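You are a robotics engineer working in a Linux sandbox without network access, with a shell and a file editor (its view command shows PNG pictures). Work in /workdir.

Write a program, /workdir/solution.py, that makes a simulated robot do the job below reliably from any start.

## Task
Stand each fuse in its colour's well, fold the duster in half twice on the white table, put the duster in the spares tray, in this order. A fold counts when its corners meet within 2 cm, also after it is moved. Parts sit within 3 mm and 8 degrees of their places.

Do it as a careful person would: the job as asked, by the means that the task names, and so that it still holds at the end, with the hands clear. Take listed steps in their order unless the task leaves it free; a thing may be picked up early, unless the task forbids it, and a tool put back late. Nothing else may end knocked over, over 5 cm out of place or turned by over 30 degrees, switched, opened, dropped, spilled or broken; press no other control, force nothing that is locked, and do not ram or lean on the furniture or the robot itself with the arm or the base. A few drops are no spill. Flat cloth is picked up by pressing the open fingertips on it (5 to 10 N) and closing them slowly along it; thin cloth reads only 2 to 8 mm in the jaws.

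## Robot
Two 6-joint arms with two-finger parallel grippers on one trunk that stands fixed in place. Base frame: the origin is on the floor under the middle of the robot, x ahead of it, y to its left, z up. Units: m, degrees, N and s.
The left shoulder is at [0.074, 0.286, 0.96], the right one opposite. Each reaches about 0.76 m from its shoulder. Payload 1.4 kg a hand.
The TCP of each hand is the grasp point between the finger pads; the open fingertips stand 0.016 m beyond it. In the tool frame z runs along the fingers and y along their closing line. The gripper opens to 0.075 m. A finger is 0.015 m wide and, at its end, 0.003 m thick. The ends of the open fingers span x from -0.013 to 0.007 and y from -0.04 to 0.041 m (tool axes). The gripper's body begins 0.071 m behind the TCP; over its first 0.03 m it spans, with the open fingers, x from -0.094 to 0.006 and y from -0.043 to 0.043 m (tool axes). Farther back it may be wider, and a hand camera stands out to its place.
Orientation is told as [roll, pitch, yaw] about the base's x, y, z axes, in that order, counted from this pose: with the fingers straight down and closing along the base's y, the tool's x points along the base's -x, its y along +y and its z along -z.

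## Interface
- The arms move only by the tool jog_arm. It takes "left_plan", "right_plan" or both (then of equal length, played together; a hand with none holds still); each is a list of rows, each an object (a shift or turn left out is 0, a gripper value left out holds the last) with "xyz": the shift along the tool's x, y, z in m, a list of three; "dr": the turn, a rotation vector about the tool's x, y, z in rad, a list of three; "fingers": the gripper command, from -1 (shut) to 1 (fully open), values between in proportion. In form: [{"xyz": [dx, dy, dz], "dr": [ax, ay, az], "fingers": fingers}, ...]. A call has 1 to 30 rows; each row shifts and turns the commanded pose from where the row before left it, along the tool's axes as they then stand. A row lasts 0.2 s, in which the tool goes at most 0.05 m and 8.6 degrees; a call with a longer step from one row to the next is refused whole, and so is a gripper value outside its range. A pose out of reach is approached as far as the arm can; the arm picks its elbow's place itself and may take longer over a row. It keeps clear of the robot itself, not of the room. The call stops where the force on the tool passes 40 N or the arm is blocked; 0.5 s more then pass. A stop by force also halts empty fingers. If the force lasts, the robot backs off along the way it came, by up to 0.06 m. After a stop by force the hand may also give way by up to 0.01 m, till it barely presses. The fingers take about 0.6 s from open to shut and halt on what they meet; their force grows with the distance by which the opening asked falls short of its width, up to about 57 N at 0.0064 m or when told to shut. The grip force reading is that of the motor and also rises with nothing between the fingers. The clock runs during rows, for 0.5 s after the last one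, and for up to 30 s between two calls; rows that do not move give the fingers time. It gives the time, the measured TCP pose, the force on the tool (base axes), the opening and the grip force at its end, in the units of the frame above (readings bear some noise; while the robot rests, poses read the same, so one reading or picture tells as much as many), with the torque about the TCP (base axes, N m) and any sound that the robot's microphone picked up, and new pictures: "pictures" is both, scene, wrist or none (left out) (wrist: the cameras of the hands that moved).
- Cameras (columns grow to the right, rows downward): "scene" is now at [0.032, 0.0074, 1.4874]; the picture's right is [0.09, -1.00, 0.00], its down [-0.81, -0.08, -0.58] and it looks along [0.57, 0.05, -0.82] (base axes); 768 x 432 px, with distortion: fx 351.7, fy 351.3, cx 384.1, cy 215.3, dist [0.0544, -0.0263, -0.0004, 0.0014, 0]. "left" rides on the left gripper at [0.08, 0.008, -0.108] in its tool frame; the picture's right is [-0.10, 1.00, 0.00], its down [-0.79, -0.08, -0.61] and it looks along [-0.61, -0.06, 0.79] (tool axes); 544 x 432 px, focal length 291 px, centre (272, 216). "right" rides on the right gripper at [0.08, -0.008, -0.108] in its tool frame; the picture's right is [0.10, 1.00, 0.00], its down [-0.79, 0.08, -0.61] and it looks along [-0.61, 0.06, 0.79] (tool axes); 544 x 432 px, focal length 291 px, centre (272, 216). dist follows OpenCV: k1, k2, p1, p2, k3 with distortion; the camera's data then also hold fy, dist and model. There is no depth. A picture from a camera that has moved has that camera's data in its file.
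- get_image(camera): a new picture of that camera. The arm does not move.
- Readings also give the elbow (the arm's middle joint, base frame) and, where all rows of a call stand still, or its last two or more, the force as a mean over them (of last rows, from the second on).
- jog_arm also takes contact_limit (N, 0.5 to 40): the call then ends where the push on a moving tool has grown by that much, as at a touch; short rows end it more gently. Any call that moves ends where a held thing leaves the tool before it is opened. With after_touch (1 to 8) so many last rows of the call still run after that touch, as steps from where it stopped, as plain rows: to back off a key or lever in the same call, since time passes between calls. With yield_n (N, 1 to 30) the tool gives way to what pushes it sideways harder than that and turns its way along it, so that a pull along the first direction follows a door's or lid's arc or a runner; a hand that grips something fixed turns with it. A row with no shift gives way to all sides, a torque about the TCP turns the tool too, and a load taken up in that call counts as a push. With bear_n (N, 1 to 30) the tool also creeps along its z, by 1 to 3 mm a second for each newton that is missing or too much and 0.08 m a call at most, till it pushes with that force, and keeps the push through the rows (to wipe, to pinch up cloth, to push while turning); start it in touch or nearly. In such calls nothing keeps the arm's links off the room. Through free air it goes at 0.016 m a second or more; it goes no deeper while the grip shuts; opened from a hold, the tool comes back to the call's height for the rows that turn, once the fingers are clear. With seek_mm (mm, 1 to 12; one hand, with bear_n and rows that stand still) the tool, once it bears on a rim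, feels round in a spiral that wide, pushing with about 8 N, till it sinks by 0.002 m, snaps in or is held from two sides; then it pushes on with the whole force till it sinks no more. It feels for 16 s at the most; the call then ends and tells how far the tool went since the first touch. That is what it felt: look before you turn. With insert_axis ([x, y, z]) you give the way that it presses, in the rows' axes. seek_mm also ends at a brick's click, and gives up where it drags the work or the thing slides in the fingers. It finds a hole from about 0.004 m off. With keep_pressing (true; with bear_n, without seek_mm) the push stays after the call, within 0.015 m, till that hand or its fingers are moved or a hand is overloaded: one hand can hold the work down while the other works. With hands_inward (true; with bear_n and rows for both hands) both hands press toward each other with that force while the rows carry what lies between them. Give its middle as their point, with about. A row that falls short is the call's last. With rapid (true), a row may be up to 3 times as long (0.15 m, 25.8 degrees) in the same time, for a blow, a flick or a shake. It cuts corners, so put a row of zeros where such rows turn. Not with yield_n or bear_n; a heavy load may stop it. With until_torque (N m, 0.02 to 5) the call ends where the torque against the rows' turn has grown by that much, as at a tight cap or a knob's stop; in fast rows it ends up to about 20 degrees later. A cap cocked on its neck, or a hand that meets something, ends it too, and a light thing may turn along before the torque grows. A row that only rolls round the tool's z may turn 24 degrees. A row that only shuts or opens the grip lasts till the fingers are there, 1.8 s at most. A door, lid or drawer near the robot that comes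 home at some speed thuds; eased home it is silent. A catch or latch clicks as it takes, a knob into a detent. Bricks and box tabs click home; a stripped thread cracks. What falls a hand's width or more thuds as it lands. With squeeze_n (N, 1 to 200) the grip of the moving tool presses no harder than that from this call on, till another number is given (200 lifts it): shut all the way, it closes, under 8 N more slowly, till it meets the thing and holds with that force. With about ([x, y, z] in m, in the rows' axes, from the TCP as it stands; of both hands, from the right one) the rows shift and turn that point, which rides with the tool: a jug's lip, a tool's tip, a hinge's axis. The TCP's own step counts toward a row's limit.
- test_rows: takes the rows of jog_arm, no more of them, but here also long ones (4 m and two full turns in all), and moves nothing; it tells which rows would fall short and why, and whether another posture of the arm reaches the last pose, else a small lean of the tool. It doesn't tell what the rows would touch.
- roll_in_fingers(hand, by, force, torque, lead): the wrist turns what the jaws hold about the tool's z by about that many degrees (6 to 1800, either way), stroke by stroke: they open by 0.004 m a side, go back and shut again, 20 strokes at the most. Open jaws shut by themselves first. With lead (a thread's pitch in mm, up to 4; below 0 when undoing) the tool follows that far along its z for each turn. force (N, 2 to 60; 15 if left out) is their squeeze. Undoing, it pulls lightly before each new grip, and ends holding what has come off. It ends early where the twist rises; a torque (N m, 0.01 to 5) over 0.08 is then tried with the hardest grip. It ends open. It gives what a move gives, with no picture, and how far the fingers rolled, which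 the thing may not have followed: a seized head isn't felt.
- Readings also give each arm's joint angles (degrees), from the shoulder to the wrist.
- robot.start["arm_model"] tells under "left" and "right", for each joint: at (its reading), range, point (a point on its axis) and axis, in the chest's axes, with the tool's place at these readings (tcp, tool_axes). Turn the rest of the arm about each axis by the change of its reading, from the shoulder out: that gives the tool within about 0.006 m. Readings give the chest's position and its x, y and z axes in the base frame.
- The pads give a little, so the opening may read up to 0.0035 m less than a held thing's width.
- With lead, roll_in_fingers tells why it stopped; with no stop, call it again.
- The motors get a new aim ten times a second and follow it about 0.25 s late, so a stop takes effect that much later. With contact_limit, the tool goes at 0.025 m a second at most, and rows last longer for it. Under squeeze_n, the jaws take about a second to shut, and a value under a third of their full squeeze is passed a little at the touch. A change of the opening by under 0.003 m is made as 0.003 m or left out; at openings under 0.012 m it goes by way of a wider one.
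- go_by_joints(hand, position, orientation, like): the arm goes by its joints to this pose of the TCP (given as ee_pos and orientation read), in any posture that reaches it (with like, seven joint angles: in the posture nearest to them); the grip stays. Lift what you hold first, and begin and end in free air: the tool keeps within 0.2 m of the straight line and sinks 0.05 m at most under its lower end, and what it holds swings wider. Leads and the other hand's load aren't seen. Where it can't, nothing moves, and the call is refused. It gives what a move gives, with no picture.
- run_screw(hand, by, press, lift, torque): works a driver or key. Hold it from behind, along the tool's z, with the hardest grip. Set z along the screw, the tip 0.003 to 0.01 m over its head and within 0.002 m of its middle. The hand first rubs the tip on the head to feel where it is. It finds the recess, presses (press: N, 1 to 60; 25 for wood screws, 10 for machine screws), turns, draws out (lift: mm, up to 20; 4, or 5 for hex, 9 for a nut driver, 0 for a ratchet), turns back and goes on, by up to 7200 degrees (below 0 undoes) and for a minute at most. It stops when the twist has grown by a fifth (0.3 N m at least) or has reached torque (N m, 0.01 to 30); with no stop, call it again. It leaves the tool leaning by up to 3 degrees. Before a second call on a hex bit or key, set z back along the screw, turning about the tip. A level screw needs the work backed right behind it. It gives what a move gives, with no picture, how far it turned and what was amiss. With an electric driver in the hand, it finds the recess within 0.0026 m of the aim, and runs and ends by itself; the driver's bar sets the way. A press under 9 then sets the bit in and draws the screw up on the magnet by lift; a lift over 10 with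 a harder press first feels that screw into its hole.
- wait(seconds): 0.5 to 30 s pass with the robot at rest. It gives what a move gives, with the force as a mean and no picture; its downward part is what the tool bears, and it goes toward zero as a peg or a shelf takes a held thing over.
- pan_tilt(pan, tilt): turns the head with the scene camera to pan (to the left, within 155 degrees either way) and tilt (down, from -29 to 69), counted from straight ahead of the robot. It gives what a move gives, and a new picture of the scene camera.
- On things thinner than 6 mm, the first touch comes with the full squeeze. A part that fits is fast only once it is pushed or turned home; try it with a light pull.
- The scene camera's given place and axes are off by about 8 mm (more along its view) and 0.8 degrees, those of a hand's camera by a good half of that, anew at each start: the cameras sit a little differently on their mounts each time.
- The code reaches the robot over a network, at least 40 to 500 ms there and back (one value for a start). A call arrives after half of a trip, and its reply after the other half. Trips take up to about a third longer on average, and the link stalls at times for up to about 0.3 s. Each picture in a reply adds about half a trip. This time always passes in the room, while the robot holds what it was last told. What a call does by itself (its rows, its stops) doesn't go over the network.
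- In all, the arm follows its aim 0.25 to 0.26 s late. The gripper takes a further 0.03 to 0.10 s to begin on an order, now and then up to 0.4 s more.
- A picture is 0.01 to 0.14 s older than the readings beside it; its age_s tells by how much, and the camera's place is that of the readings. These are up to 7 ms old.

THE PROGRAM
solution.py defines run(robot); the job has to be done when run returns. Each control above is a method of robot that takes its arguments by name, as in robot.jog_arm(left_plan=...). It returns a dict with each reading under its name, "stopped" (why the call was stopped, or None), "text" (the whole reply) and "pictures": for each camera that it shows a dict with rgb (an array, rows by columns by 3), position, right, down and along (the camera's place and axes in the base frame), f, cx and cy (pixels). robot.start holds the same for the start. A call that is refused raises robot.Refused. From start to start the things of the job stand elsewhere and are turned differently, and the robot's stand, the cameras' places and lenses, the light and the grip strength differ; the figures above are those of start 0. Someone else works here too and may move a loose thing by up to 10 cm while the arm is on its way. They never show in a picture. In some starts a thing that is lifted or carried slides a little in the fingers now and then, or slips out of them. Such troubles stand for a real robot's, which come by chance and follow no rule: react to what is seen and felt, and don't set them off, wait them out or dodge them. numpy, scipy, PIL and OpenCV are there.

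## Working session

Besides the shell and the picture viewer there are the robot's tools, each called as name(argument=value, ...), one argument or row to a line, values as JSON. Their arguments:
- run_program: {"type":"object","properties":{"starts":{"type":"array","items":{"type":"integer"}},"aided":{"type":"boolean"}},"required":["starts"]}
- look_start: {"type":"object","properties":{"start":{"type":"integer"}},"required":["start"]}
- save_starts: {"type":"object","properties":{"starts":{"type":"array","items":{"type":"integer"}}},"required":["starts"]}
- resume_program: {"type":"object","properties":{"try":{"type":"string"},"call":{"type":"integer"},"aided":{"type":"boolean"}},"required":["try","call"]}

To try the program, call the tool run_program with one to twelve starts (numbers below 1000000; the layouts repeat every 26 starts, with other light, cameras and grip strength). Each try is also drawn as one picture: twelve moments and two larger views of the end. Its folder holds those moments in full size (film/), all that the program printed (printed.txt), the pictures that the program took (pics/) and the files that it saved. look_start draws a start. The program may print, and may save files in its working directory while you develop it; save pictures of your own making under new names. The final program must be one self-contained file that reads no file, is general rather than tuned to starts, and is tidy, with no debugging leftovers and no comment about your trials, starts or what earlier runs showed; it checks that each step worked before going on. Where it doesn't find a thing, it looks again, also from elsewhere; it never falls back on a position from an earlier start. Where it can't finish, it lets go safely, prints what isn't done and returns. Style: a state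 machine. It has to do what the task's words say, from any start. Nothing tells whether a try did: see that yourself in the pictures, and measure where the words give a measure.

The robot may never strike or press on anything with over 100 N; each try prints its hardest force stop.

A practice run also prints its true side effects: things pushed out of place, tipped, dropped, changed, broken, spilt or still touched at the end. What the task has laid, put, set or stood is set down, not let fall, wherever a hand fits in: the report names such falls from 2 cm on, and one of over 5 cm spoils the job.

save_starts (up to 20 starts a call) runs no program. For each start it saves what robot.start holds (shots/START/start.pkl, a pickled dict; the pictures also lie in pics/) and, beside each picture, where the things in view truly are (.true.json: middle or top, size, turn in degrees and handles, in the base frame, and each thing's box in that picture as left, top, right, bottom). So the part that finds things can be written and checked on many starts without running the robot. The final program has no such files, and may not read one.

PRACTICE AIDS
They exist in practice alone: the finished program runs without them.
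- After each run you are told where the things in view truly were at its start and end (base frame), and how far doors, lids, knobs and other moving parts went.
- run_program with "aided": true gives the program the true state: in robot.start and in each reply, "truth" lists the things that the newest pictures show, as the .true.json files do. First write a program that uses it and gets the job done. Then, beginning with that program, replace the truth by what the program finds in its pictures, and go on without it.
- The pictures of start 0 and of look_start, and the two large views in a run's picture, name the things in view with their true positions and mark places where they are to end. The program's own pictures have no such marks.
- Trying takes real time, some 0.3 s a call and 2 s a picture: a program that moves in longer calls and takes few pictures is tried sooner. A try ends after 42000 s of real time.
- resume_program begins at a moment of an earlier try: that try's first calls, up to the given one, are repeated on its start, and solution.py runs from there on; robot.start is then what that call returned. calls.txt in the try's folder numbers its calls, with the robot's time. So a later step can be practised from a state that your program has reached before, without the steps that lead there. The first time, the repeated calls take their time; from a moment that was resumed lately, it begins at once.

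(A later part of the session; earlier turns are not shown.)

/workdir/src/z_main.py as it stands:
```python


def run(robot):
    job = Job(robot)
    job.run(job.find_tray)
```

```bash
cd /workdir && for f in x0 x1 x2 x4 x6; do echo "#### $f"; cat dev/$f.py; done; echo; cat dev/wrap.py dev/build.py dev/show.sh dev/mos.py
```

```text
#### x0
DUSTER = 0.36
PINCH_TIP = np.array([0.002, 0, FINGER_END])
def tip_pose(point, axes): return point - axes @ PINCH_TIP, axes
def tip_of(self, hand):
    p, a = self.rig.pose(hand); return p + a @ PINCH_TIP
def truth(self, tag=''):
    t = TRUTH.get('duster')
    if t: note('TRUTH', tag, np.array(t['own_corners']), t.get('lies_open'), t.get('top_z'), {k: v for k, v in t.items() if k not in ('name','centre','corners','own_corners','lies_open','top_z','box')})
def status(self, tag, hands=HANDS):
    for h in hands: note('  ', tag, h, 1e3 * (tip_of(self, h) - self.level(0) * UP), 'w', self.rig.opening(h), self.rig.reply[h + '_gripper_force'], 'F', self.rig.reply[h + '_wrist_force'])
def pinch_axes(hand, point, wanted, period=180):
    best = []
    for yaw in range(-100, 101, 5):
        for lean in range(0, 43, 2):
            axes = tool(yaw, lean)
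            if all(reachable(hand, *tip_pose(point + rise * UP, axes), elbow=32) for rise in (0, 0.03)):
                best.append((lean + 0.4 * abs(wrapped(yaw - wanted, period)) + 0.02 * abs(yaw), yaw, lean)); break
    _, yaw, lean = min(best); note('  axes', hand, yaw, lean, 'wanted', wanted)
    return tool(yaw, lean)
def near_corner(self, view, corner, reach=0.04):
    found = [c for c in Outline(view, corner.tip, 0.12, 0.001).corners(0.025) if gap(c.tip, corner.tip) < reach and abs(wrapped(c.bearing - corner.bearing)) < 35]
    if found: note('  corner', found[0].tip, found[0].bearing, found[0].plainness, 'moved', 1e3 * (found[0].tip - corner.tip))
    else: note('  corner not found')
    return found[0] if found else corner
STIFFNESS = np.array([80, 80, 80, 40, 10, 10.0])
def pressed(hand, point, axes, force):
    position, _ = tip_pose(point, axes)
    _, joints, points = posture(hand, position, axes)
    return jointed(hand, position, axes, np.cross(joints, point - points) @ (-force * UP) / STIFFNESS)
def press_close(self, points, axes, opening, force=7, stepw=0.005):
    rig = self.rig
    rig.move({h: [tip_pose(p, axes[h]), pressed(h, p, axes[h], force)] for h, p in points.items()}, step=0.006, onward=True)
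    status(self, 'pressed', points)
    rig.jog({h: [{'fingers': fingers(w)} for w in [*np.arange(opening - stepw, 0.007, -stepw), 0]] for h in points})
    for h in points:
        if rig.reply[h + '_gripper_force'] < 30: status(self, 'weak', [h]); rig.grip([h], 0)
    status(self, 'closed', points)
    note('   tilt', [np.degrees(np.arcsin(rig.pose(h)[1][2, 1])) for h in points])
def pinch(self, corners, depth, opening, wanted=None, period=90, force=7, pics=True, tilt=0):
    rig = self.rig
    axes = {h: pinch_axes(h, c.inside(depth), wanted[h] if wanted else c.bearing, period) for h, c in corners.items()}
    axes = {h: turn(np.radians(tilt) * toward(c.bearing + 90)) @ axes[h] for h, c in corners.items()}
    rig.travel({h: within_reach(h, *tip_pose(c.inside(depth) + 0.06 * UP, axes[h])) for h, c in corners.items()}, self.level(0.12), opening=opening)
    corners = {h: near_corner(self, rig.look(h), c) for h, c in corners.items()}
    points = {h: c.inside(depth) for h, c in corners.items()}
    goals = {h: tip_pose(p + 0.014 * UP, axes[h]) for h, p in points.items()}
    rig.move({h: [g] for h, g in goals.items()}, step=0.015)
    rig.arrive(goals, passes=1)
    for h, p in points.items(): note('  aim', h, 1e3 * p)
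    press_close(self, points, axes, opening, force)
    rig.move({h: [within_reach(h, *tip_pose(p + 0.025 * UP, axes[h]))] for h, p in points.items()}, step=0.012, onward=True)
    status(self, 'lifted', list(corners))
    for h in corners:
        if pics: rig.look(h)
    return {h for h in corners if rig.opening(h) > 0.0012}
def spot(self, depth, side, height):
    return self.bench[0] + depth * toward(self.bench[1]) + side * toward(self.bench[1] + 90) + height * UP
def set_bench(self):
    yaw = self.tray.yaw / 2
    for depth in np.arange(-0.1, 0.2, 0.01):
        origin = self.tray.point(depth, 0.37)
        ends = origin + np.outer([-0.18, 0.18], toward(yaw + 90))
        if ends[:, 0].min() > 0.31 and self.tray.local(ends)[0].min() > -0.095: break
    self.bench = origin, yaw; note('bench', origin, yaw)
def both(self, points, half, yaws, **kw):
    routes = {h: [within_reach(h, *tip_pose(spot(self, d, s * (p[2] if len(p) > 2 else half), z), tool(yaws[h]))) for p in points for d, z in [p[:2]]] for h, s in zip(HANDS, (1, -1))}
    ok = self.rig.move(routes, **kw); status(self, 'moved'); return ok
def still(self, n, hands=HANDS): self.rig.jog({h: [{}] * n for h in hands})
def ramp(a, b, n): return [tuple(p) for p in np.linspace(a, b, n + 1)[1:]]
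def yaw_of(axes): return heading(np.cross(axes[:, 1], UP))
#### x1
def survey_duster(self):
    rig = self.rig; self.park(); set_bench(self)
    cs = Outline(rig.look('scene'), self.tray.point(0.1, 0.45)).corners()[:2]; truth(self)
    cs = dict(zip(HANDS, sorted(cs, key=lambda c: -c.tip[1])))
    for depth, opening in ((0.024, 0.05), (0.04, 0.05), (0.016, 0.04), (0.02, 0.06)):
        note('variant', depth, opening)
        for h in pinch(self, cs, depth, opening): del cs[h]
        if not cs: break
    else: return None
    return self.spread
def spread(self):
    rig = self.rig
    yaws = {h: yaw_of(rig.pose(h)[1]) for h in HANDS}
    both(self, [(0.14, 0.16, 0.13), (0.06, 0.30, 0.15), (0.02, 0.39, 0.16)], 0, yaws, step=0.03)
    still(self, 4); rig.look('scene'); truth(self, 'hang')
    both(self, ramp((0.02, 0.39), (0.0, 0.35), 1) + ramp((0, 0.35), (0.26, 0.09), 5) + [(0.27, 0.025)], 0.16, yaws, step=0.02)
    rig.look('scene'); truth(self, 'laid')
    rig.grip(HANDS, 0.04)
    rig.move({h: [within_reach(h, rig.pose(h)[0] + 0.07 * UP, rig.pose(h)[1])] for h in HANDS})
    self.park(); rig.look('scene'); truth(self, 'free')
    return self.regrasp
def regrasp(self): return None
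Job.survey_duster, Job.spread, Job.regrasp = survey_duster, spread, regrasp
#### x2
def spread(self):
    rig = self.rig
    b = self.bench[1]
    yaws = {'left': yaw_of(rig.pose('left')[1]) + (45 + b - 82.6), 'right': min(125, yaw_of(rig.pose('right')[1]) + (-45 + b + 145.7))}
    note('yaws', yaws)
    mid = {h: (yaws[h] + yaw_of(rig.pose(h)[1])) / 2 for h in HANDS}
    both(self, [(0.16, 0.16, 0.13)], 0, mid, step=0.03)
    both(self, [(0.18, 0.30, 0.15), (0.2, 0.39, 0.16)], 0, yaws, step=0.03)
    still(self, 4); rig.look('scene'); rig.look('left'); rig.look('right'); truth(self, 'hang')
    self.yaws = yaws
    return self.lay
def lay(self):
    rig, yaws = self.rig, self.yaws
    both(self, ramp((0.2, 0.39), (0.19, 0.35), 1) + ramp((0.19, 0.35), (-0.03, 0.16), 5), 0.16, yaws, step=0.02)
    rig.look('scene'); rig.look('left'); rig.look('right'); truth(self, 'laid')
    return self.fold
def fold(self):
    return None
Job.spread, Job.lay, Job.fold = spread, lay, fold
#### x4
SIDE = {'left': 1, 'right': -1}
def fold(self):
    rig = self.rig
    both(self, [(-0.04, 0.08), (-0.03, 0.02)], 0.16, self.yaws, step=0.02)
    rig.grip(HANDS, 0.04)
    rig.move({h: [within_reach(h, rig.pose(h)[0] + 0.08 * UP, rig.pose(h)[1])] for h in HANDS})
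    self.park()
    return self.regrasp
def regrasp(self):
    rig = self.rig; b = self.bench[1]
    cs = Outline(rig.look('scene'), self.tray.point(0.1, 0.45)).corners(); truth(self)
    cs = {h: next(c for c in cs if abs(wrapped(c.bearing - b - 45 * SIDE[h])) < 30) for h in HANDS}
    note([(c.tip, c.bearing, c.plainness) for c in cs.values()])
    held = pinch(self, cs, 0.018, 0.05, {h: c.bearing + 90 for h, c in cs.items()}, 180, force=4, pics=False, tilt=3)
    self.yaws = {h: yaw_of(rig.pose(h)[1]) + b + 45 * SIDE[h] - cs[h].bearing for h in HANDS}
    return self.lay2 if len(held) == 2 else None
def lay2(self):
    rig, yaws = self.rig, self.yaws
    both(self, [(0.12, 0.14), (0.15, 0.28), (0.19, 0.375)], 0.155, yaws, step=0.03)
    still(self, 4); rig.look('scene'); truth(self, 'hang')
    both(self, [(0.18, 0.335)] + ramp((0.18, 0.335), (-0.07, 0.12), 5), 0.155, yaws, step=0.02)
    return self.fold2
def fold2(self):
    rig, yaws = self.rig, self.yaws
    free = {}
    for h in HANDS:
        cs = Outline(rig.look(h), spot(self, 0.13, 0.18 * SIDE[h], 0), 0.2, 0.001).corners()
        free[h] = next(c for c in cs if abs(wrapped(c.bearing - self.bench[1] - 45 * SIDE[h])) < 30); note('free', h, free[h].tip, free[h].bearing, free[h].plainness)
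    truth(self, 'laid')
    b = heading(free['left'].tip - free['right'].tip) - 90
    def landing(h): return free[h].tip - 0.024 * toward(b + 45 * SIDE[h]) + 0.003 * UP
    axes = {h: within_reach(h, *tip_pose(landing(h), tool(b - 45 * SIDE[h])))[1] for h in HANDS}
    routes = {}
    for h in HANDS:
        hinge = landing(h) - 0.168 * toward(b) - 0.01 * SIDE[h] * toward(b + 90)
        routes[h] = [within_reach(h, *tip_pose(hinge + r * (np.cos(a) * toward(b) + np.sin(a) * UP), axes[h])) for a, r in zip(np.radians([90, 70, 50, 30, 12]), (0.15, 0.15, 0.152, 0.155, 0.16))]
    rig.move(routes, step=0.015); status(self, 'over')
    for h in HANDS: free[h] = near_corner(self, rig.look(h), free[h])
    rig.look('scene'); truth(self, 'over')
    points = {h: landing(h) for h in HANDS}
    rig.move({h: [tip_pose(points[h] + 0.012 * UP, axes[h])] for h in HANDS}, step=0.006); status(self, 'aimed'); note(points)
    release(self, points, axes, force=1)
    self.park(); rig.look('scene'); truth(self, 'free')
    return self.second
Job.fold, Job.regrasp, Job.lay2, Job.fold2 = fold, regrasp, lay2, fold2
#### x6
def fold2(self):
    rig, yaws = self.rig, self.yaws
    inset, height = eval(VARIANT)
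    free = {}
    for h in HANDS:
        cs = Outline(rig.look(h), spot(self, 0.13, 0.18 * SIDE[h], 0), 0.2, 0.001).corners()
        free[h] = next(c for c in cs if abs(wrapped(c.bearing - self.bench[1] - 45 * SIDE[h])) < 30); note('free', h, free[h].tip, free[h].bearing, free[h].plainness)
    truth(self, 'laid')
    b = heading(free['left'].tip - free['right'].tip) - 90
    def landing(h): return free[h].tip - inset * toward(b + 45 * SIDE[h]) + height * UP
    axes = {h: within_reach(h, *tip_pose(landing(h), tool(b - 45 * SIDE[h])))[1] for h in HANDS}
    routes = {}
    for h in HANDS:
        hinge = at_level(landing(h), self.level(0.003)) - 0.158 * toward(b)
        routes[h] = [within_reach(h, *tip_pose(hinge + r * (np.cos(a) * toward(b) + np.sin(a) * UP), axes[h])) for a, r in zip(np.radians([100, 80, 60, 40, 20]), (0.135, 0.14, 0.143, 0.147, 0.152))]
    rig.move(routes, step=0.015); status(self, 'over')
    for h in HANDS: free[h] = near_corner(self, rig.look(h), free[h])
    truth(self, 'over')
    b = heading(free['left'].tip - free['right'].tip) - 90
    rig.move({h: [tip_pose(landing(h), axes[h])] for h in HANDS}, step=0.006); status(self, 'aimed'); note([landing(h) for h in HANDS])
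    for h in HANDS: free[h] = near_corner(self, rig.look(h), free[h])
    truth(self, 'aimed')
    rig.move({h: [(rig.pose(h)[0] + 0.015 * toward(b + 45 * SIDE[h]) + 0.006 * UP, axes[h]), (rig.pose(h)[0] + 0.02 * toward(b + 45 * SIDE[h]) + 0.05 * UP, axes[h])] for h in HANDS}, step=0.007, opening=0.04)
    for h in HANDS: rig.look(h)
    self.park(); rig.look('scene'); truth(self, 'free')
    return self.second
Job.fold2 = fold2



# ---- development wrapper
import pickle, base64, time, zlib, traceback
np.set_printoptions(precision=4, suppress=True, linewidth=200)
def _fmt(a):
    if isinstance(a, (float, np.floating)): return '%.4g' % a
    if isinstance(a, np.ndarray): return '[' + ' '.join(_fmt(x) if a.ndim > 1 else '%g' % round(float(x), 4) for x in a) + ']'
    if isinstance(a, dict): return '{' + ', '.join(f'{k}: {_fmt(v)}' for k, v in a.items()) + '}'
    if isinstance(a, (list, tuple)): return '(' + ', '.join(_fmt(v) for v in a) + ')'
    return str(a)
def note(*a):
    with open('trace.txt', 'a') as f: f.write(' '.join(_fmt(x) for x in a) + '\n')
TRUTH = {}
class Spy:
    def __init__(s, robot, n=0):
        s._r, s.n, s.start, s.Refused, s.log, s.rig = robot, n, robot.start, robot.Refused, {}, None
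        for t in robot.start.get('truth') or []: TRUTH[t['name']] = t
    def __getattr__(s, name):
        def call(**kw):
            s.n += 1
            r = getattr(s._r, name)(**kw)
            for c, p in (r.get('pictures') or {}).items(): cv2.imwrite(f'p{s.n:03d}{c[0]}.png', p['rgb'][:, :, ::-1]); note(f'  #{s.n} pic {c}')
            for t in r.get('truth') or []: TRUTH[t['name']] = t
            s.log[s.n] = (name, kw, {k: ({c: {a: b for a, b in p.items() if a != 'rgb'} for c, p in v.items()} if k == 'pictures' else v) for k, v in r.items()})
            extra = [l[:170] for l in r['text'].split('\n') if l and not any(l.startswith(k) for k in ('clock', 'left_', 'right_', 'chest', 'head', 'left joints', 'right joints'))]
            if name == 'jog_arm' and extra: note(f'  #{s.n} !', *extra)
            return r
        return call
def run(robot):
    call, blob = RESUME[min(RESUME, key=lambda t: abs(t - robot.start['clock']))] if RESUME else (0, '')
    spy = Spy(robot, call); job = Job(spy); state = 'find_tray'
    if RESUME:
        state, saved, rig = _load(blob)
        job.__dict__.update(saved); job.rig.__dict__.update(rig)
    state = START_STATE or state
    def traced(f):
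        def g():
            note(f"#{spy.n} t={job.rig.reply['clock']:.0f} {f.__name__}")
            with open('states.txt', 'a') as out: out.write(f'{spy.n} {f.__name__} ' + _dump((f.__name__, {k: v for k, v in job.__dict__.items() if k != 'rig' and not callable(v)}, {k: v for k, v in job.rig.__dict__.items() if k not in ('robot', 'reply')})) + f" {job.rig.reply['clock']}\n")
            if f.__name__ == STOP_STATE: return None
            nxt = f()
            return nxt and traced(nxt)
        return g
    try: job.run(traced(getattr(job, state)))
    except Exception as e: note(traceback.format_exc()); print('CRASH', repr(e)[:200])
    finally: pickle.dump(spy.log, open('log.pkl', 'wb'))
import io
class _P(pickle.Pickler):
    def persistent_id(s, o):
        return o.__name__ if isinstance(o, type) and globals().get(o.__name__) is o and o.__module__ == Job.__module__ else None
    def reducer_override(s, o):
        return NotImplemented
class _U(pickle.Unpickler):
    def persistent_load(s, name): return globals()[name]
def _dump(x):
    b = io.BytesIO(); _P(b, 2).dump(x); return base64.b64encode(zlib.compress(b.getvalue())).decode()
def _load(text): return _U(io.BytesIO(zlib.decompress(base64.b64decode(text)))).load()
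"""build.py [final] | [resume=RUN:CALL] [start=state] [stop=state] [extra=file]"""
import sys,glob,re,ast,pickle
opt=dict((a.split('=')+[''])[:2] for a in sys.argv[1:])
parts=[open(f).read() for f in sorted(glob.glob('/workdir/src/[a-y]_*.py'))]
src=''.join(parts)
if 'final' in opt:
    src+=open('/workdir/src/z_main.py').read()
    drop=set()
    for n in ast.walk(ast.parse(src)):
        if isinstance(n,ast.Expr) and isinstance(n.value,ast.Call) and getattr(n.value.func,'id','')=='note': drop|=set(range(n.lineno,n.end_lineno+1))
    src=''.join(l for i,l in enumerate(src.splitlines(True),1) if i not in drop)
else:
    if 'extra' in opt: src+=''.join('\n'+open('/workdir/dev/'+f+'.py').read() for f in opt['extra'].split(','))
    blobs={}
    for item in filter(None,opt.get('resume','').split(',')):
        r,c=item.split(':'); d=(glob.glob(f'/workdir/runs/{r}') or glob.glob(f'/workdir/runs/{r}*'))[0]
        rows=[l.split() for l in open(d+'/states.txt')]
        row=[x for x in rows if (x[0]==c or x[1]==c)][-1 if c.isdigit() else 0]; call=int(row[0])
        L=pickle.load(open(d+'/log.pkl','rb')); call=max([k for k in L if k<=call and 'clock' in L[k][2]] or [call]); key=L[call][2]['clock'] if call in L else float(row[3])
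        blobs[key]=(call,row[2]); print('resume',d[9:],'call',call,row[1])
    src+=open('/workdir/dev/wrap.py').read()+f"\nRESUME={blobs!r}\nSTART_STATE={opt.get('start')!r}\nSTOP_STATE={opt.get('stop')!r}\nVARIANT={opt.get('v')!r}\n"
compile(src,'solution.py','exec'); open('/workdir/solution.py','w').write(src); print(len(src.splitlines()),'lines')
#!/bin/bash
# show.sh RUN cols scale [scene crop]: trace + all pictures
d=$(ls -d /workdir/runs/$1* | head -1); cut -c1-200 $d/trace.txt | grep -v ' pic '
python /workdir/dev/mos.py $(basename $d) $2 $3 $(ls $d | grep '^p[0-9]*[lrs].png' | sed 's/^p//; s/.png//' | sed "s/s$/s:${4:-200,70,580,370}/")
import sys,cv2,numpy as np,os
# usage: mos.py run cols scale name[:x0,y0,x1,y1] ...
run,cols,sc=sys.argv[1],int(sys.argv[2]),float(sys.argv[3])
import glob
d=glob.glob(f'/workdir/runs/{run}*')[0]
ims=[]
for n in sys.argv[4:]:
    crop=None
    if ':' in n: n,c=n.split(':'); crop=list(map(int,c.split(',')))
    num,cam=n[:-1],{'s':'scene','l':'left','r':'right'}[n[-1]]
    f=f'{d}/p{int(num):03d}{cam[0]}.png'
    if not os.path.exists(f): print('missing',f); continue
    im=cv2.imread(f)
    if crop: im=im[crop[1]:crop[3],crop[0]:crop[2]]
    k=432*sc/im.shape[0]
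    im=cv2.resize(im,None,fx=k,fy=k,interpolation=cv2.INTER_CUBIC if k>1 else cv2.INTER_AREA)
    cv2.putText(im,n,(5,20),0,0.6,(0,0,255),2); ims.append(im)
rows=[np.hstack(ims[i:i+cols]) for i in range(0,len(ims),cols)]
W=max(r.shape[1] for r in rows)
cv2.imwrite('/tmp/a.png',np.vstack([np.pad(r,((0,0),(0,W-r.shape[1]),(0,0))) for r in rows]))
```

```bash
cd /workdir; ls runs; ls runs/021_start10 runs/021_start10/film; cat dev/off.py
```

```text
002_start1
004_start0
005_start4
006_start4
007_start4
008_start10
008_start4
009_start1
009_start10
009_start13
009_start20
009_start4
009_start7
010_start0
010_start1
010_start13
010_start4
011_start0
011_start1
011_start13
011_start4
012_start10
012_start13
012_start2
012_start20
012_start23
012_start3
012_start5
012_start7
013_start10
013_start2
013_start23
013_start5
014_start10
015_start10
016_start10
017_start10
018_start10
019_start10
020_start10
021_start10
runs/021_start10:
calls.txt
film
film.png
log.pkl
p179l.png
p180r.png
p182l.png
p183r.png
p185l.png
p186r.png
p188l.png
p189r.png
p191s.png
pics
printed.txt
solution.py
states.txt
trace.txt

runs/021_start10/film:
00_275s.png
01_290s.png
02_290s.png
03_306s.png
04_306s.png
05_322s.png
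06_322s.png
07_339s.png
08_339s.png
09_344s.png
10_344s.png
11_344s.png
"""offline helpers: load(run) -> states, log; view(n,cam)"""
import glob,sys,pickle
_src=''.join(open(f).read() for f in sorted(glob.glob('/workdir/src/[a-y]_*.py')))+open('/workdir/dev/wrap.py').read()
exec(_src)
def note(*a): print(*[_fmt(x) for x in a])
class Run:
    def __init__(s,name):
        s.d=glob.glob(f'/workdir/runs/{name}*')[0] if not glob.glob(f'/workdir/runs/{name}') else f'/workdir/runs/{name}'
        s.L=pickle.load(open(s.d+'/log.pkl','rb')); s.S=[(int(a),b,c) for a,b,c in (l.split()[:3] for l in open(s.d+'/states.txt'))]
    def job(s,n):
        row=[x for x in s.S if x[0]<=n][-1]; _,saved,rig=_load(row[2]); j=Job.__new__(Job); j.__dict__.update(saved); j.rig=Rig.__new__(Rig); j.rig.__dict__.update(rig)
        j.rig.reply={}
        for k in sorted(s.L):
            if k<=n: j.rig.reply.update(s.L[k][2])
        return j
    def view(s,n,j=None):
        j=j or s.job(n); (c,p),=s.L[n][2]['pictures'].items(); v=View(dict(p,rgb=cv2.imread(f'{s.d}/p{n:03d}{c[0]}.png')[:,:,::-1].copy()))
        return v.moved(j.rig.head_errors[:3],j.rig.head_errors[3:]) if c=='scene' else j.rig.models[c].true_view(v,*j.rig.reading(c))
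    def at(s,state): return [a for a,b,c in s.S if b==state]
    def truth(s,n,name):
        return next((t for k in sorted(s.L,reverse=True) if k<=n for t in s.L[k][2].get('truth') or [] if t['name']==name),None)
def crop(v,centre,half,zoom,points=(),colour=(255,0,255)):
    x,y=np.round(v.project(centre)).astype(int); pad=np.pad(v.rgb,((300,300),(300,300),(0,0)))
    im=cv2.resize(pad[y-half+300:y+half+300,x-half+300:x+half+300,::-1],None,fx=zoom,fy=zoom,interpolation=cv2.INTER_CUBIC)
    for p in (v.project(np.array(points)) if len(points) else []): cv2.circle(im,tuple(np.int32(((p-[x-half,y-half]+0.5)*zoom-0.5)*16)),20,colour,-1,16,4)
    return im
def sheet(ims,cols,name='/tmp/a.png'):
    H=max(i.shape[0] for i in ims); W=max(i.shape[1] for i in ims); ims=[np.pad(i,((0,H-i.shape[0]),(0,W-i.shape[1]),(0,0))) for i in ims]
    ims+= [0*ims[0]]*(-len(ims)%cols); cv2.imwrite(name,np.vstack([np.hstack(ims[i:i+cols]) for i in range(0,len(ims),cols)]))
def planimg(o,corners=(),size=420,pts=()):
    im=o.rgb[:,:,::-1].copy(); im[~o.seen]=0
    c=o.plan.cells(o.rim) if len(o.rim) else np.array([[0,0],[100,100.]]); lo=c.min(0); hi=c.max(0); mid=(lo+hi)/2; h=max(hi-lo)/2+12; k=size/(2*h)
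    M=np.array([[0,-k,k*(mid[1]+h)],[-k,0,k*(mid[0]+h)]]); im=cv2.warpAffine(im,M,(size,size),flags=cv2.INTER_CUBIC)
    f=lambda p: tuple(np.int32(np.round(M@[*o.plan.cells(p),1])))
    for p in o.rim[::2]: cv2.circle(im,f(p),0,(0,255,0),-1)
    for q in corners:
        cv2.line(im,f(q.tip),f(q.inside(0.02)),(255,0,0),1,16); cv2.putText(im,'%.2f'%q.plainness,tuple(np.clip(f(q.inside(-0.008)),12,size-35)),0,0.45,(255,0,0),1,16)
    for p in pts: cv2.circle(im,f(np.array(p)),3,(255,0,255),-1)
    return im
```

```bash
cd /workdir && cat src/b_vision.py; cut -c1-260 runs/021_start10/trace.txt | grep -v ' pic '
```

```text
# --------------------------------------------------------------------------- colours and edges

def colour_masks(rgb):
    """For each colour of the rings and fuses, and the duster's orange: where a picture has it."""
    hsv = cv2.cvtColor(np.float32(rgb).reshape(1, -1, 3), cv2.COLOR_RGB2HSV).reshape(np.shape(rgb))
    hue, saturation, value = hsv[..., 0], hsv[..., 1], hsv[..., 2]
    vivid = (saturation > 0.3) & (value > 45)
    return {'white': (saturation < 0.25) & (value > 105),
            'red': vivid & ((hue < 11) | (hue > 320)),
            'orange': vivid & (hue >= 11) & (hue < 37),
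            'yellow': vivid & (hue >= 37) & (hue < 75),
            'green': vivid & (hue >= 90) & (hue < 180),
            'blue': vivid & (saturation > 0.42) & (hue >= 200) & (hue < 260)}


def colour_name(samples):
    """The name of the colour that most of some pixels have, if it is a ring's or fuse's."""
    masks = colour_masks(samples)
    return next((colour for colour in COLOURS if masks[colour].mean() > 0.5), None)


def edge_field(image, soft=0.025):
    """Edges as complex numbers: the length (up to 1) tells how plain, half the angle the normal."""
    logs = cv2.GaussianBlur(np.log(image.astype(np.float32) + 20), (0, 0), 0.7)
    slope = (cv2.Scharr(logs, -1, 1, 0) + 1j * cv2.Scharr(logs, -1, 0, 1)) / 32
    field = (slope ** 2).mean(2)
    return np.dstack([field.real, field.imag]) / (np.abs(field) + soft ** 2)[..., None]


def edge_support(view, points, tangents):
    """For each point of a model's outline, how well the picture has an edge along it (-1 to 1)."""
    if view.edges is None:
        view.edges = edge_field(view.rgb)
    run = view.project(points + 1e-3 * tangents) - view.project(points)
    angle = 2 * np.arctan2(run[..., 1], run[..., 0])
    seen = view.sample(points, view.edges)
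    return -(seen[..., 0] * np.cos(angle) + seen[..., 1] * np.sin(angle)) * view.shows(points)


def fit_outline(view, outline, spread, reaches=(6, 3, 2)):
    """Draw a model's outline (points, tangents and weights) onto the nearest edges in a picture.

    Gives the model's parameters, which start from zero and are held to it by their spread."""
    x, image = np.zeros(len(spread)), view.rgb.astype(np.float32)
    for reach in reaches:
        points, tangents, weights = outline(x)
        pixels = view.project(points)
        normals = (view.project(points + 1e-3 * tangents) - pixels)[:, ::-1] * [1, -1]
        normals /= np.linalg.norm(normals, axis=1, keepdims=True) + 1e-9
        steps = np.arange(-reach - 1, reach + 1.01, 0.25)
        grid = (pixels[:, None] + steps[:, None] * normals[:, None]).astype(np.float32)
        profiles = cv2.remap(image, grid, None, cv2.INTER_CUBIC, borderMode=cv2.BORDER_REPLICATE)
        slopes = np.linalg.norm(profiles[:, 8:] - profiles[:, :-8], axis=2)
        best = (slopes * (1 - 0.5 * (steps[4:-4] / reach) ** 2)).argmax(1)
        targets = pixels + steps[4:-4][best, None] * normals
        trust = weights * view.shows(points, 3) * np.minimum(slopes.max(1) / 50, 1)

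        def misfit(x):
            offsets = ((view.project(outline(x)[0]) - targets) * normals).sum(1)
            return np.concatenate([trust * offsets, x / spread])
        x = robust_fit(misfit, x, spread, scale=reach / 4, rounds=4)
    return x


def robust_fit(misfit, x, spread, scale, rounds):
    """Least squares that heeds large misfits less; the last len(x) misfits are plain priors."""
    for _ in range(rounds):
        now = misfit(x)
        slopes = np.array([misfit(x + step) - now for step in np.diag(spread) * 1e-3]).T * 1e3
        weights = (1 + (now / scale) ** 2) ** -0.5
        weights[-len(x):] = 1
        x = x - spread * np.linalg.lstsq(slopes * weights[:, None], now * weights, rcond=None)[0]
    return x


def circle(radius, count=36):
    """Points round a level circle about the origin, and their tangents."""
    angles = np.linspace(0, 2 * np.pi, count, False)
    spokes = np.stack([np.cos(angles), np.sin(angles), 0 * angles], 1)
    return radius * spokes, np.cross(UP, spokes)


# -------------------------------------------------------------------------------------- the tray

def find_rings(view, tray=None):
    """The empty wells' rings that are wholly in view: {colour: pixels of the outer edge}.

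    A rough place of the tray tells how large they have to look."""
    zoom = 3
    value = cv2.resize(view.rgb.max(2), None, fx=zoom, fy=zoom, interpolation=cv2.INTER_CUBIC)
    found = {}
    for level in (125, 150, 105, 175, 85):
        outlines, tree = cv2.findContours((value > level).astype(np.uint8), cv2.RETR_CCOMP,
                                          cv2.CHAIN_APPROX_NONE)
        for hole, (_, _, _, parent) in zip(outlines, tree[0] if outlines else ()):
            if parent < 0 or len(hole) < 25:
                continue
            rim = outlines[parent]
            if not 0.12 < cv2.contourArea(hole) / cv2.contourArea(rim) < 0.48:
                continue
            (middle, size, _), hole_middle = cv2.fitEllipse(rim), cv2.fitEllipse(hole)[0]
            roundness = np.pi * size[0] * size[1] / 4 / cv2.contourArea(rim)
            if (abs(roundness - 1) > 0.008 + 0.8 / size[0]
                    or np.hypot(*np.subtract(middle, hole_middle)) > 0.12 * size[0]):
                continue
            rim = (rim[np.linspace(0, len(rim), 20, False).astype(int), 0] - 1) / zoom
            width = tray and np.ptp(view.on_level(rim, tray.origin[2]), axis=0)[:2]
            if tray and np.abs(width / (2 * RING_RADIUS) - 1).max() > 0.4:
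                continue
            band = np.round(rim + 0.22 * (rim.mean(0) - rim)).astype(int)
            colour = colour_name(view.rgb[band[:, 1], band[:, 0]])
            if colour and value[int(middle[1]), int(middle[0])] < 75:
                found.setdefault(colour, rim)
    return found


def tray_from_rings(view, rings):
    """A first placing of the tray from a view of three or more of its rings, or None."""
    rays = {c: view.on_level(rim.mean(0), view.position[2] - 1) - view.position
            for c, rim in rings.items()}
    order = sorted(rays, key=lambda c: -rays[c][1])
    if len(order) < 3:
        return None
    row = np.array([rays[c] for c in order])
    steps = np.linalg.norm(np.diff(row, axis=0), axis=1)
    places = np.cumsum([0, *np.round(steps / steps.min())])
    step, first = np.polyfit(places, row, 1)
    if places[-1] > 4 or np.abs(first + places[:, None] * step - row).max() > 0.15 * steps.min():
        return None
    middle = (first + step * places[-1] / 2) * WELL_PITCH / np.linalg.norm(step)
    return Tray(view.position + middle, heading(step) + 90, order)


def ring_misfit(view, rings, tray):
    """How far, in pixels, the edges seen lie from the rings of this tray."""
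    misfit = [np.zeros(0)]
    for colour, rim in rings.items():
        well = tray.well(colour)
        radii = np.linalg.norm(view.on_level(rim, well[2]) - well, axis=1)
        misfit.append((radii - RING_RADIUS) * view.focal[0] / np.linalg.norm(well - view.position))
    return np.concatenate(misfit)


def locate_tray(view, tray):
    """The tray as it lies now, near its last place, from what is seen of its rings; or None."""
    plan = Plan(tray.origin, 0.26, 0.002)
    masks, seen = colour_masks(view.sample(plan.points)), view.shows(plan.points)
    radii = np.hypot(*np.mgrid[-14:15, -14:15]) * plan.cell
    band = (radii > WELL_RADIUS) & (radii < RING_RADIUS)
    beyond = (radii > RING_RADIUS + 0.001) & (radii < RING_RADIUS + 0.005)
    kernel = np.float32(band / band.sum() - 1.3 * beyond / beyond.sum())
    rings = {c: np.maximum(cv2.filter2D(np.float32(masks[c] & seen), -1, kernel), 0)
             for c in tray.order}
    best, found = 0.8, None
    for change in sorted(range(-30, 31, 2), key=abs):
        turned, score = Tray(tray.origin, tray.yaw + change, tray.order), 0
        for colour, ring in rings.items():
            dx, dy = (turned.well(colour) - tray.origin)[:2] / plan.cell
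            score = score + cv2.warpAffine(ring, np.array([[1, 0, -dx], [0, 1, -dy]]), ring.shape)
        if score.max() > best + 0.01:
            best, row_column = score.max(), np.unravel_index(score.argmax(), score.shape)
            found = Tray(plan.point(row_column[::-1]), turned.yaw, tray.order)
    if found is None:
        return None
    spokes, tangents = circle(RING_RADIUS)
    tangents = np.tile(tangents, (len(tray.order), 1))
    plain = np.concatenate([colour_masks(view.sample(found.well(c) + 0.8 * spokes))[c]
                            & ~colour_masks(view.sample(found.well(c) + 1.2 * spokes))[c]
                            for c in tray.order])

    def placed(x):
        return Tray(found.origin + [x[0], x[1], 0], found.yaw + x[2], tray.order)

    def outline(x):
        return np.concatenate([placed(x).well(c) + spokes for c in tray.order]), tangents, plain
    return placed(fit_outline(view, outline, np.array([0.005, 0.005, 2.0]), (4, 2)))


def fingertip_pixels(rgb, expected):
    """The pixels of the two dark fingertips against a light ground, or None."""
    value, zoom, tips = rgb.max(2).astype(np.float32), 4, []
    for left, top in np.round(expected).astype(int) - 30:
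        patch = cv2.resize(value[top:top + 75, left:left + 60], None, fx=zoom, fy=zoom,
                           interpolation=cv2.INTER_CUBIC)
        dark, light = np.percentile(patch, [3, 70])
        labels = ndimage.label(patch < (dark + light) / 2)[0]
        if light < 1.5 * dark or not labels[-1].any():
            return None
        rows, columns = np.nonzero(labels == np.bincount(labels[-1][labels[-1] > 0]).argmax())
        end = columns[rows < rows.min() + 2 * zoom]
        if rows.min() == 0 or np.ptp(end) > 12 * zoom:
            return None
        tips.append([left + (end.mean() - 1.5) / zoom, top + (rows.min() - 2) / zoom])
    return np.array(tips)


# ------------------------------------------------------------------------------------- the fuses

class Fuse:
    """A fuse's colour and pose; its axis points to the upper end."""

    def __init__(self, colour, middle, axis=UP, hidden_below=0.0):
        self.colour, self.middle, self.axis = colour, np.asarray(middle, float), unit(axis)
        self.hidden_below = hidden_below
        self.top = self.middle + FUSE_LENGTH / 2 * self.axis
        self.foot = self.middle - FUSE_LENGTH / 2 * self.axis

    def spokes(self, view, angles):
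        """Unit vectors across the axis, counted from the side that faces the camera."""
        sight = view.position - self.middle
        facing = unit(sight - self.axis * (sight @ self.axis))
        return np.outer(np.cos(angles), facing) + np.outer(np.sin(angles), np.cross(self.axis, facing))

    def outline(self, view):
        """Points, tangents and weights of the edges that the camera should see."""
        sight = view.position - self.middle
        across = np.linalg.norm(np.cross(sight, self.axis))
        limb = np.arccos(min(FUSE_RADIUS / max(across, 1e-6), 1))
        end, rim = FUSE_LENGTH / 2, FUSE_LENGTH / 2 - FUSE_CAP
        front, whole = np.linspace(-limb, limb, 13)[1:-1], np.linspace(0, 2 * np.pi, 20, False)
        face = min(abs(unit(sight) @ self.axis) * 2, 1)
        flank = min(across / np.linalg.norm(sight) * 2.5, 1)
        near = np.sign(sight @ self.axis)
        parts = []
        for along, radius, angles, weight in (
                (near * (end - FUSE_BEVEL), FUSE_RADIUS - FUSE_BEVEL, whole, face),
                (near * end, FUSE_DOT, whole[::2], face), (near * rim, FUSE_RADIUS, front, flank),
                (-near * rim, FUSE_BODY, front, flank),
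                (-near * (end - FUSE_BEVEL), FUSE_RADIUS - FUSE_BEVEL, front, 0.5 * flank)):
            spokes = self.spokes(view, angles)
            parts.append((self.middle + along * self.axis + radius * spokes,
                          np.cross(self.axis, spokes), np.full(len(angles), weight)))
        line = self.middle + np.outer(np.linspace(-0.9 * end, 0.9 * end, 12), self.axis)
        for spoke in self.spokes(view, [-limb, limb]):
            parts.append((line + FUSE_BODY * spoke, np.tile(self.axis, (12, 1)), np.full(12, flank)))
        points, tangents, weights = (np.concatenate(part) for part in zip(*parts))
        return points, tangents, weights * (points[:, 2] > self.hidden_below)

    def support(self, view):
        """How well the picture bears this fuse out (0 to 1), in its edges and its colour."""
        points, tangents, weights = self.outline(view)
        along = np.linspace(-0.7, 0.7, 5)[:, None, None] * (FUSE_LENGTH / 2 - FUSE_CAP) * self.axis
        body = self.middle + along + FUSE_RADIUS * self.spokes(view, [-0.5, 0, 0.5])
        share = colour_masks(view.sample(body[body[..., 2] > self.hidden_below]))[self.colour].mean()
        sight = unit(view.position - self.middle)
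        if abs(sight @ self.axis) > 0.7:
            dot = self.top + circle(0.5 * FUSE_DOT, 6)[0]
            share = max(share, colour_masks(view.sample(dot))[self.colour].mean() - 0.2)
        return (edge_support(view, points, tangents) @ weights / weights.sum()) * min(1, share / 0.6)

    def fitted(self, view, shifts, turns=(), reaches=(6, 3, 2)):
        """This fuse, fitted to a picture; it may shift and turn by about the vectors given."""
        def placed(x):
            return Fuse(self.colour, self.middle + x[:len(shifts)] @ np.array(shifts),
                        turn(x[len(shifts):] @ np.reshape(turns, (-1, 3))) @ self.axis,
                        self.hidden_below)
        return placed(fit_outline(view, lambda x: placed(x).outline(view),
                                  np.ones(len(shifts) + len(turns)), reaches))


def standing_fuses(view, middle, half):
    """The upright fuses whose tops lie round about middle, the plainest first: (support, fuse)."""
    plan = Plan(middle, half, 0.001)
    field = edge_field(view.sample(plan.points)) * view.shows(plan.points)[..., None]
    reach = np.arange(-14, 15)
    offsets = reach[None] + 1j * reach[:, None]
    score = 0
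    for radius, weight in ((FUSE_RADIUS, 0.65), (FUSE_DOT, 0.35)):
        band = np.exp(-0.5 * (np.abs(offsets) - radius / plan.cell) ** 2 / 0.7 ** 2)
        kernel = weight * band / band.sum() * np.exp(2j * np.angle(offsets))
        score = score + sum(cv2.filter2D(field[..., k], -1, part.astype(np.float32))
                            for k, part in enumerate((kernel.real, kernel.imag)))
    peaks = np.argwhere((score == ndimage.maximum_filter(score, 15)) & (score > 0.28))
    found = []
    for row, column in sorted(peaks, key=lambda peak: -score[tuple(peak)])[:25]:
        top = plan.point([column, row])
        colour = colour_name(view.sample(top + circle(0.5 * FUSE_DOT, 8)[0]))
        cap = np.median(view.sample(top + circle(0.72 * FUSE_RADIUS, 12)[0]), 0)
        if colour and np.ptp(cap) < 0.3 * cap.max() and cap.max() > 70:
            fuse = Fuse(colour, top - FUSE_LENGTH / 2 * UP)
            fuse = fuse.fitted(view, 0.002 * np.eye(3)[:2], reaches=(2,))
            found.append((min(fuse.support(view), 1.3 * score[row, column]), fuse))
    return sorted(found, key=lambda f: -f[0])


def held_fuse(view, expected, axes):
    """The fuse in the fingers of a tool with these axes; it may have slid or swung in them."""
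    def guesses(slides, swings):
        return sorted((Fuse(expected.colour, expected.middle + slide * expected.axis + aside * axes[:, 0],
                            turn(swing * axes[:, 1]) @ expected.axis)
                       for slide in slides for swing in swings for aside in np.arange(-8, 9) * 0.001),
                      key=lambda fuse: -fuse.support(view))

    def fitted(fuse, slide, swing):
        return fuse.fitted(view, (axes * [0.002, 0.001, slide]).T, (axes * [0.005, swing, 0]).T[:2], (3, 2))

    firm = fitted(guesses([0], [0])[0], 0.0003, 0.006)
    if firm.support(view) > 0.6:
        return firm
    slid = [fitted(fuse, 0.001, 0.02)
            for fuse in guesses(np.arange(-0.027, 0.007, 0.003), np.arange(-0.24, 0.25, 0.08))[:4]]
    return max([firm] + slid, key=lambda fuse: fuse.support(view) + 0.1 * (fuse is firm))
#178 t=329 fold2
free left [0.474 0.2441 0.738] 52.15 0.7662
free right [0.5297 -0.1172 0.738] -38.87 0.9107
TRUTH laid [[0.245 0.211 0.858] [0.281 -0.11 0.859] [0.533 -0.101 0.741] [0.459 0.259 0.741]] 0.69 0.875 {}
   over left [440.367 210.106 57.3014] w 0.002 14.4 F (-1.4, -0.1, 0)
   over right [484.28 -96.4201 55.0609] w 0.0025 29 F (-3.6, -1.9, -0.9)
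  corner [0.459 0.2458 0.738] 55.39 0.807 moved [-14.9858 1.6421 0]
  corner [0.5413 -0.1114 0.738] -33.8 0.8693 moved [11.582 5.8632 0]
TRUTH over [[0.433 0.219 0.797] [0.479 -0.094 0.798] [0.542 -0.1 0.742] [0.449 0.256 0.741]] 0.5 0.814 {}
   aimed left [442.54 213.668 19.9681] w 0.002 14.2 F (-0.3, -0.4, 0.8)
   aimed right [511.446 -89.7134 19.4374] w 0.0025 28.8 F (-0.5, 0.5, -0.5)
([0.4388 0.2135 0.758], [0.5091 -0.0912 0.758])
  corner [0.4599 0.247 0.738] 55.5 0.8345 moved [0.9023 1.2304 0]
  corner [0.5457 -0.109 0.738] -33.98 0.9018 moved [4.4013 2.3418 0]
TRUTH aimed [[0.434 0.223 0.761] [0.503 -0.089 0.762] [0.543 -0.1 0.742] [0.45 0.257 0.741]] 0.5 0.778 {}
  #187 ! right hand out of reach, approached as far as the arm can: row 1 (row 1: the arm can't take that pose from this posture; short by 0.012 m and 0.0 degrees)
TRUTH free [[0.46 0.253 0.741] [0.526 -0.102 0.743] [0.544 -0.1 0.742] [0.45 0.258 0.741]] 0.51 0.759 {}
#191 t=344 second
```

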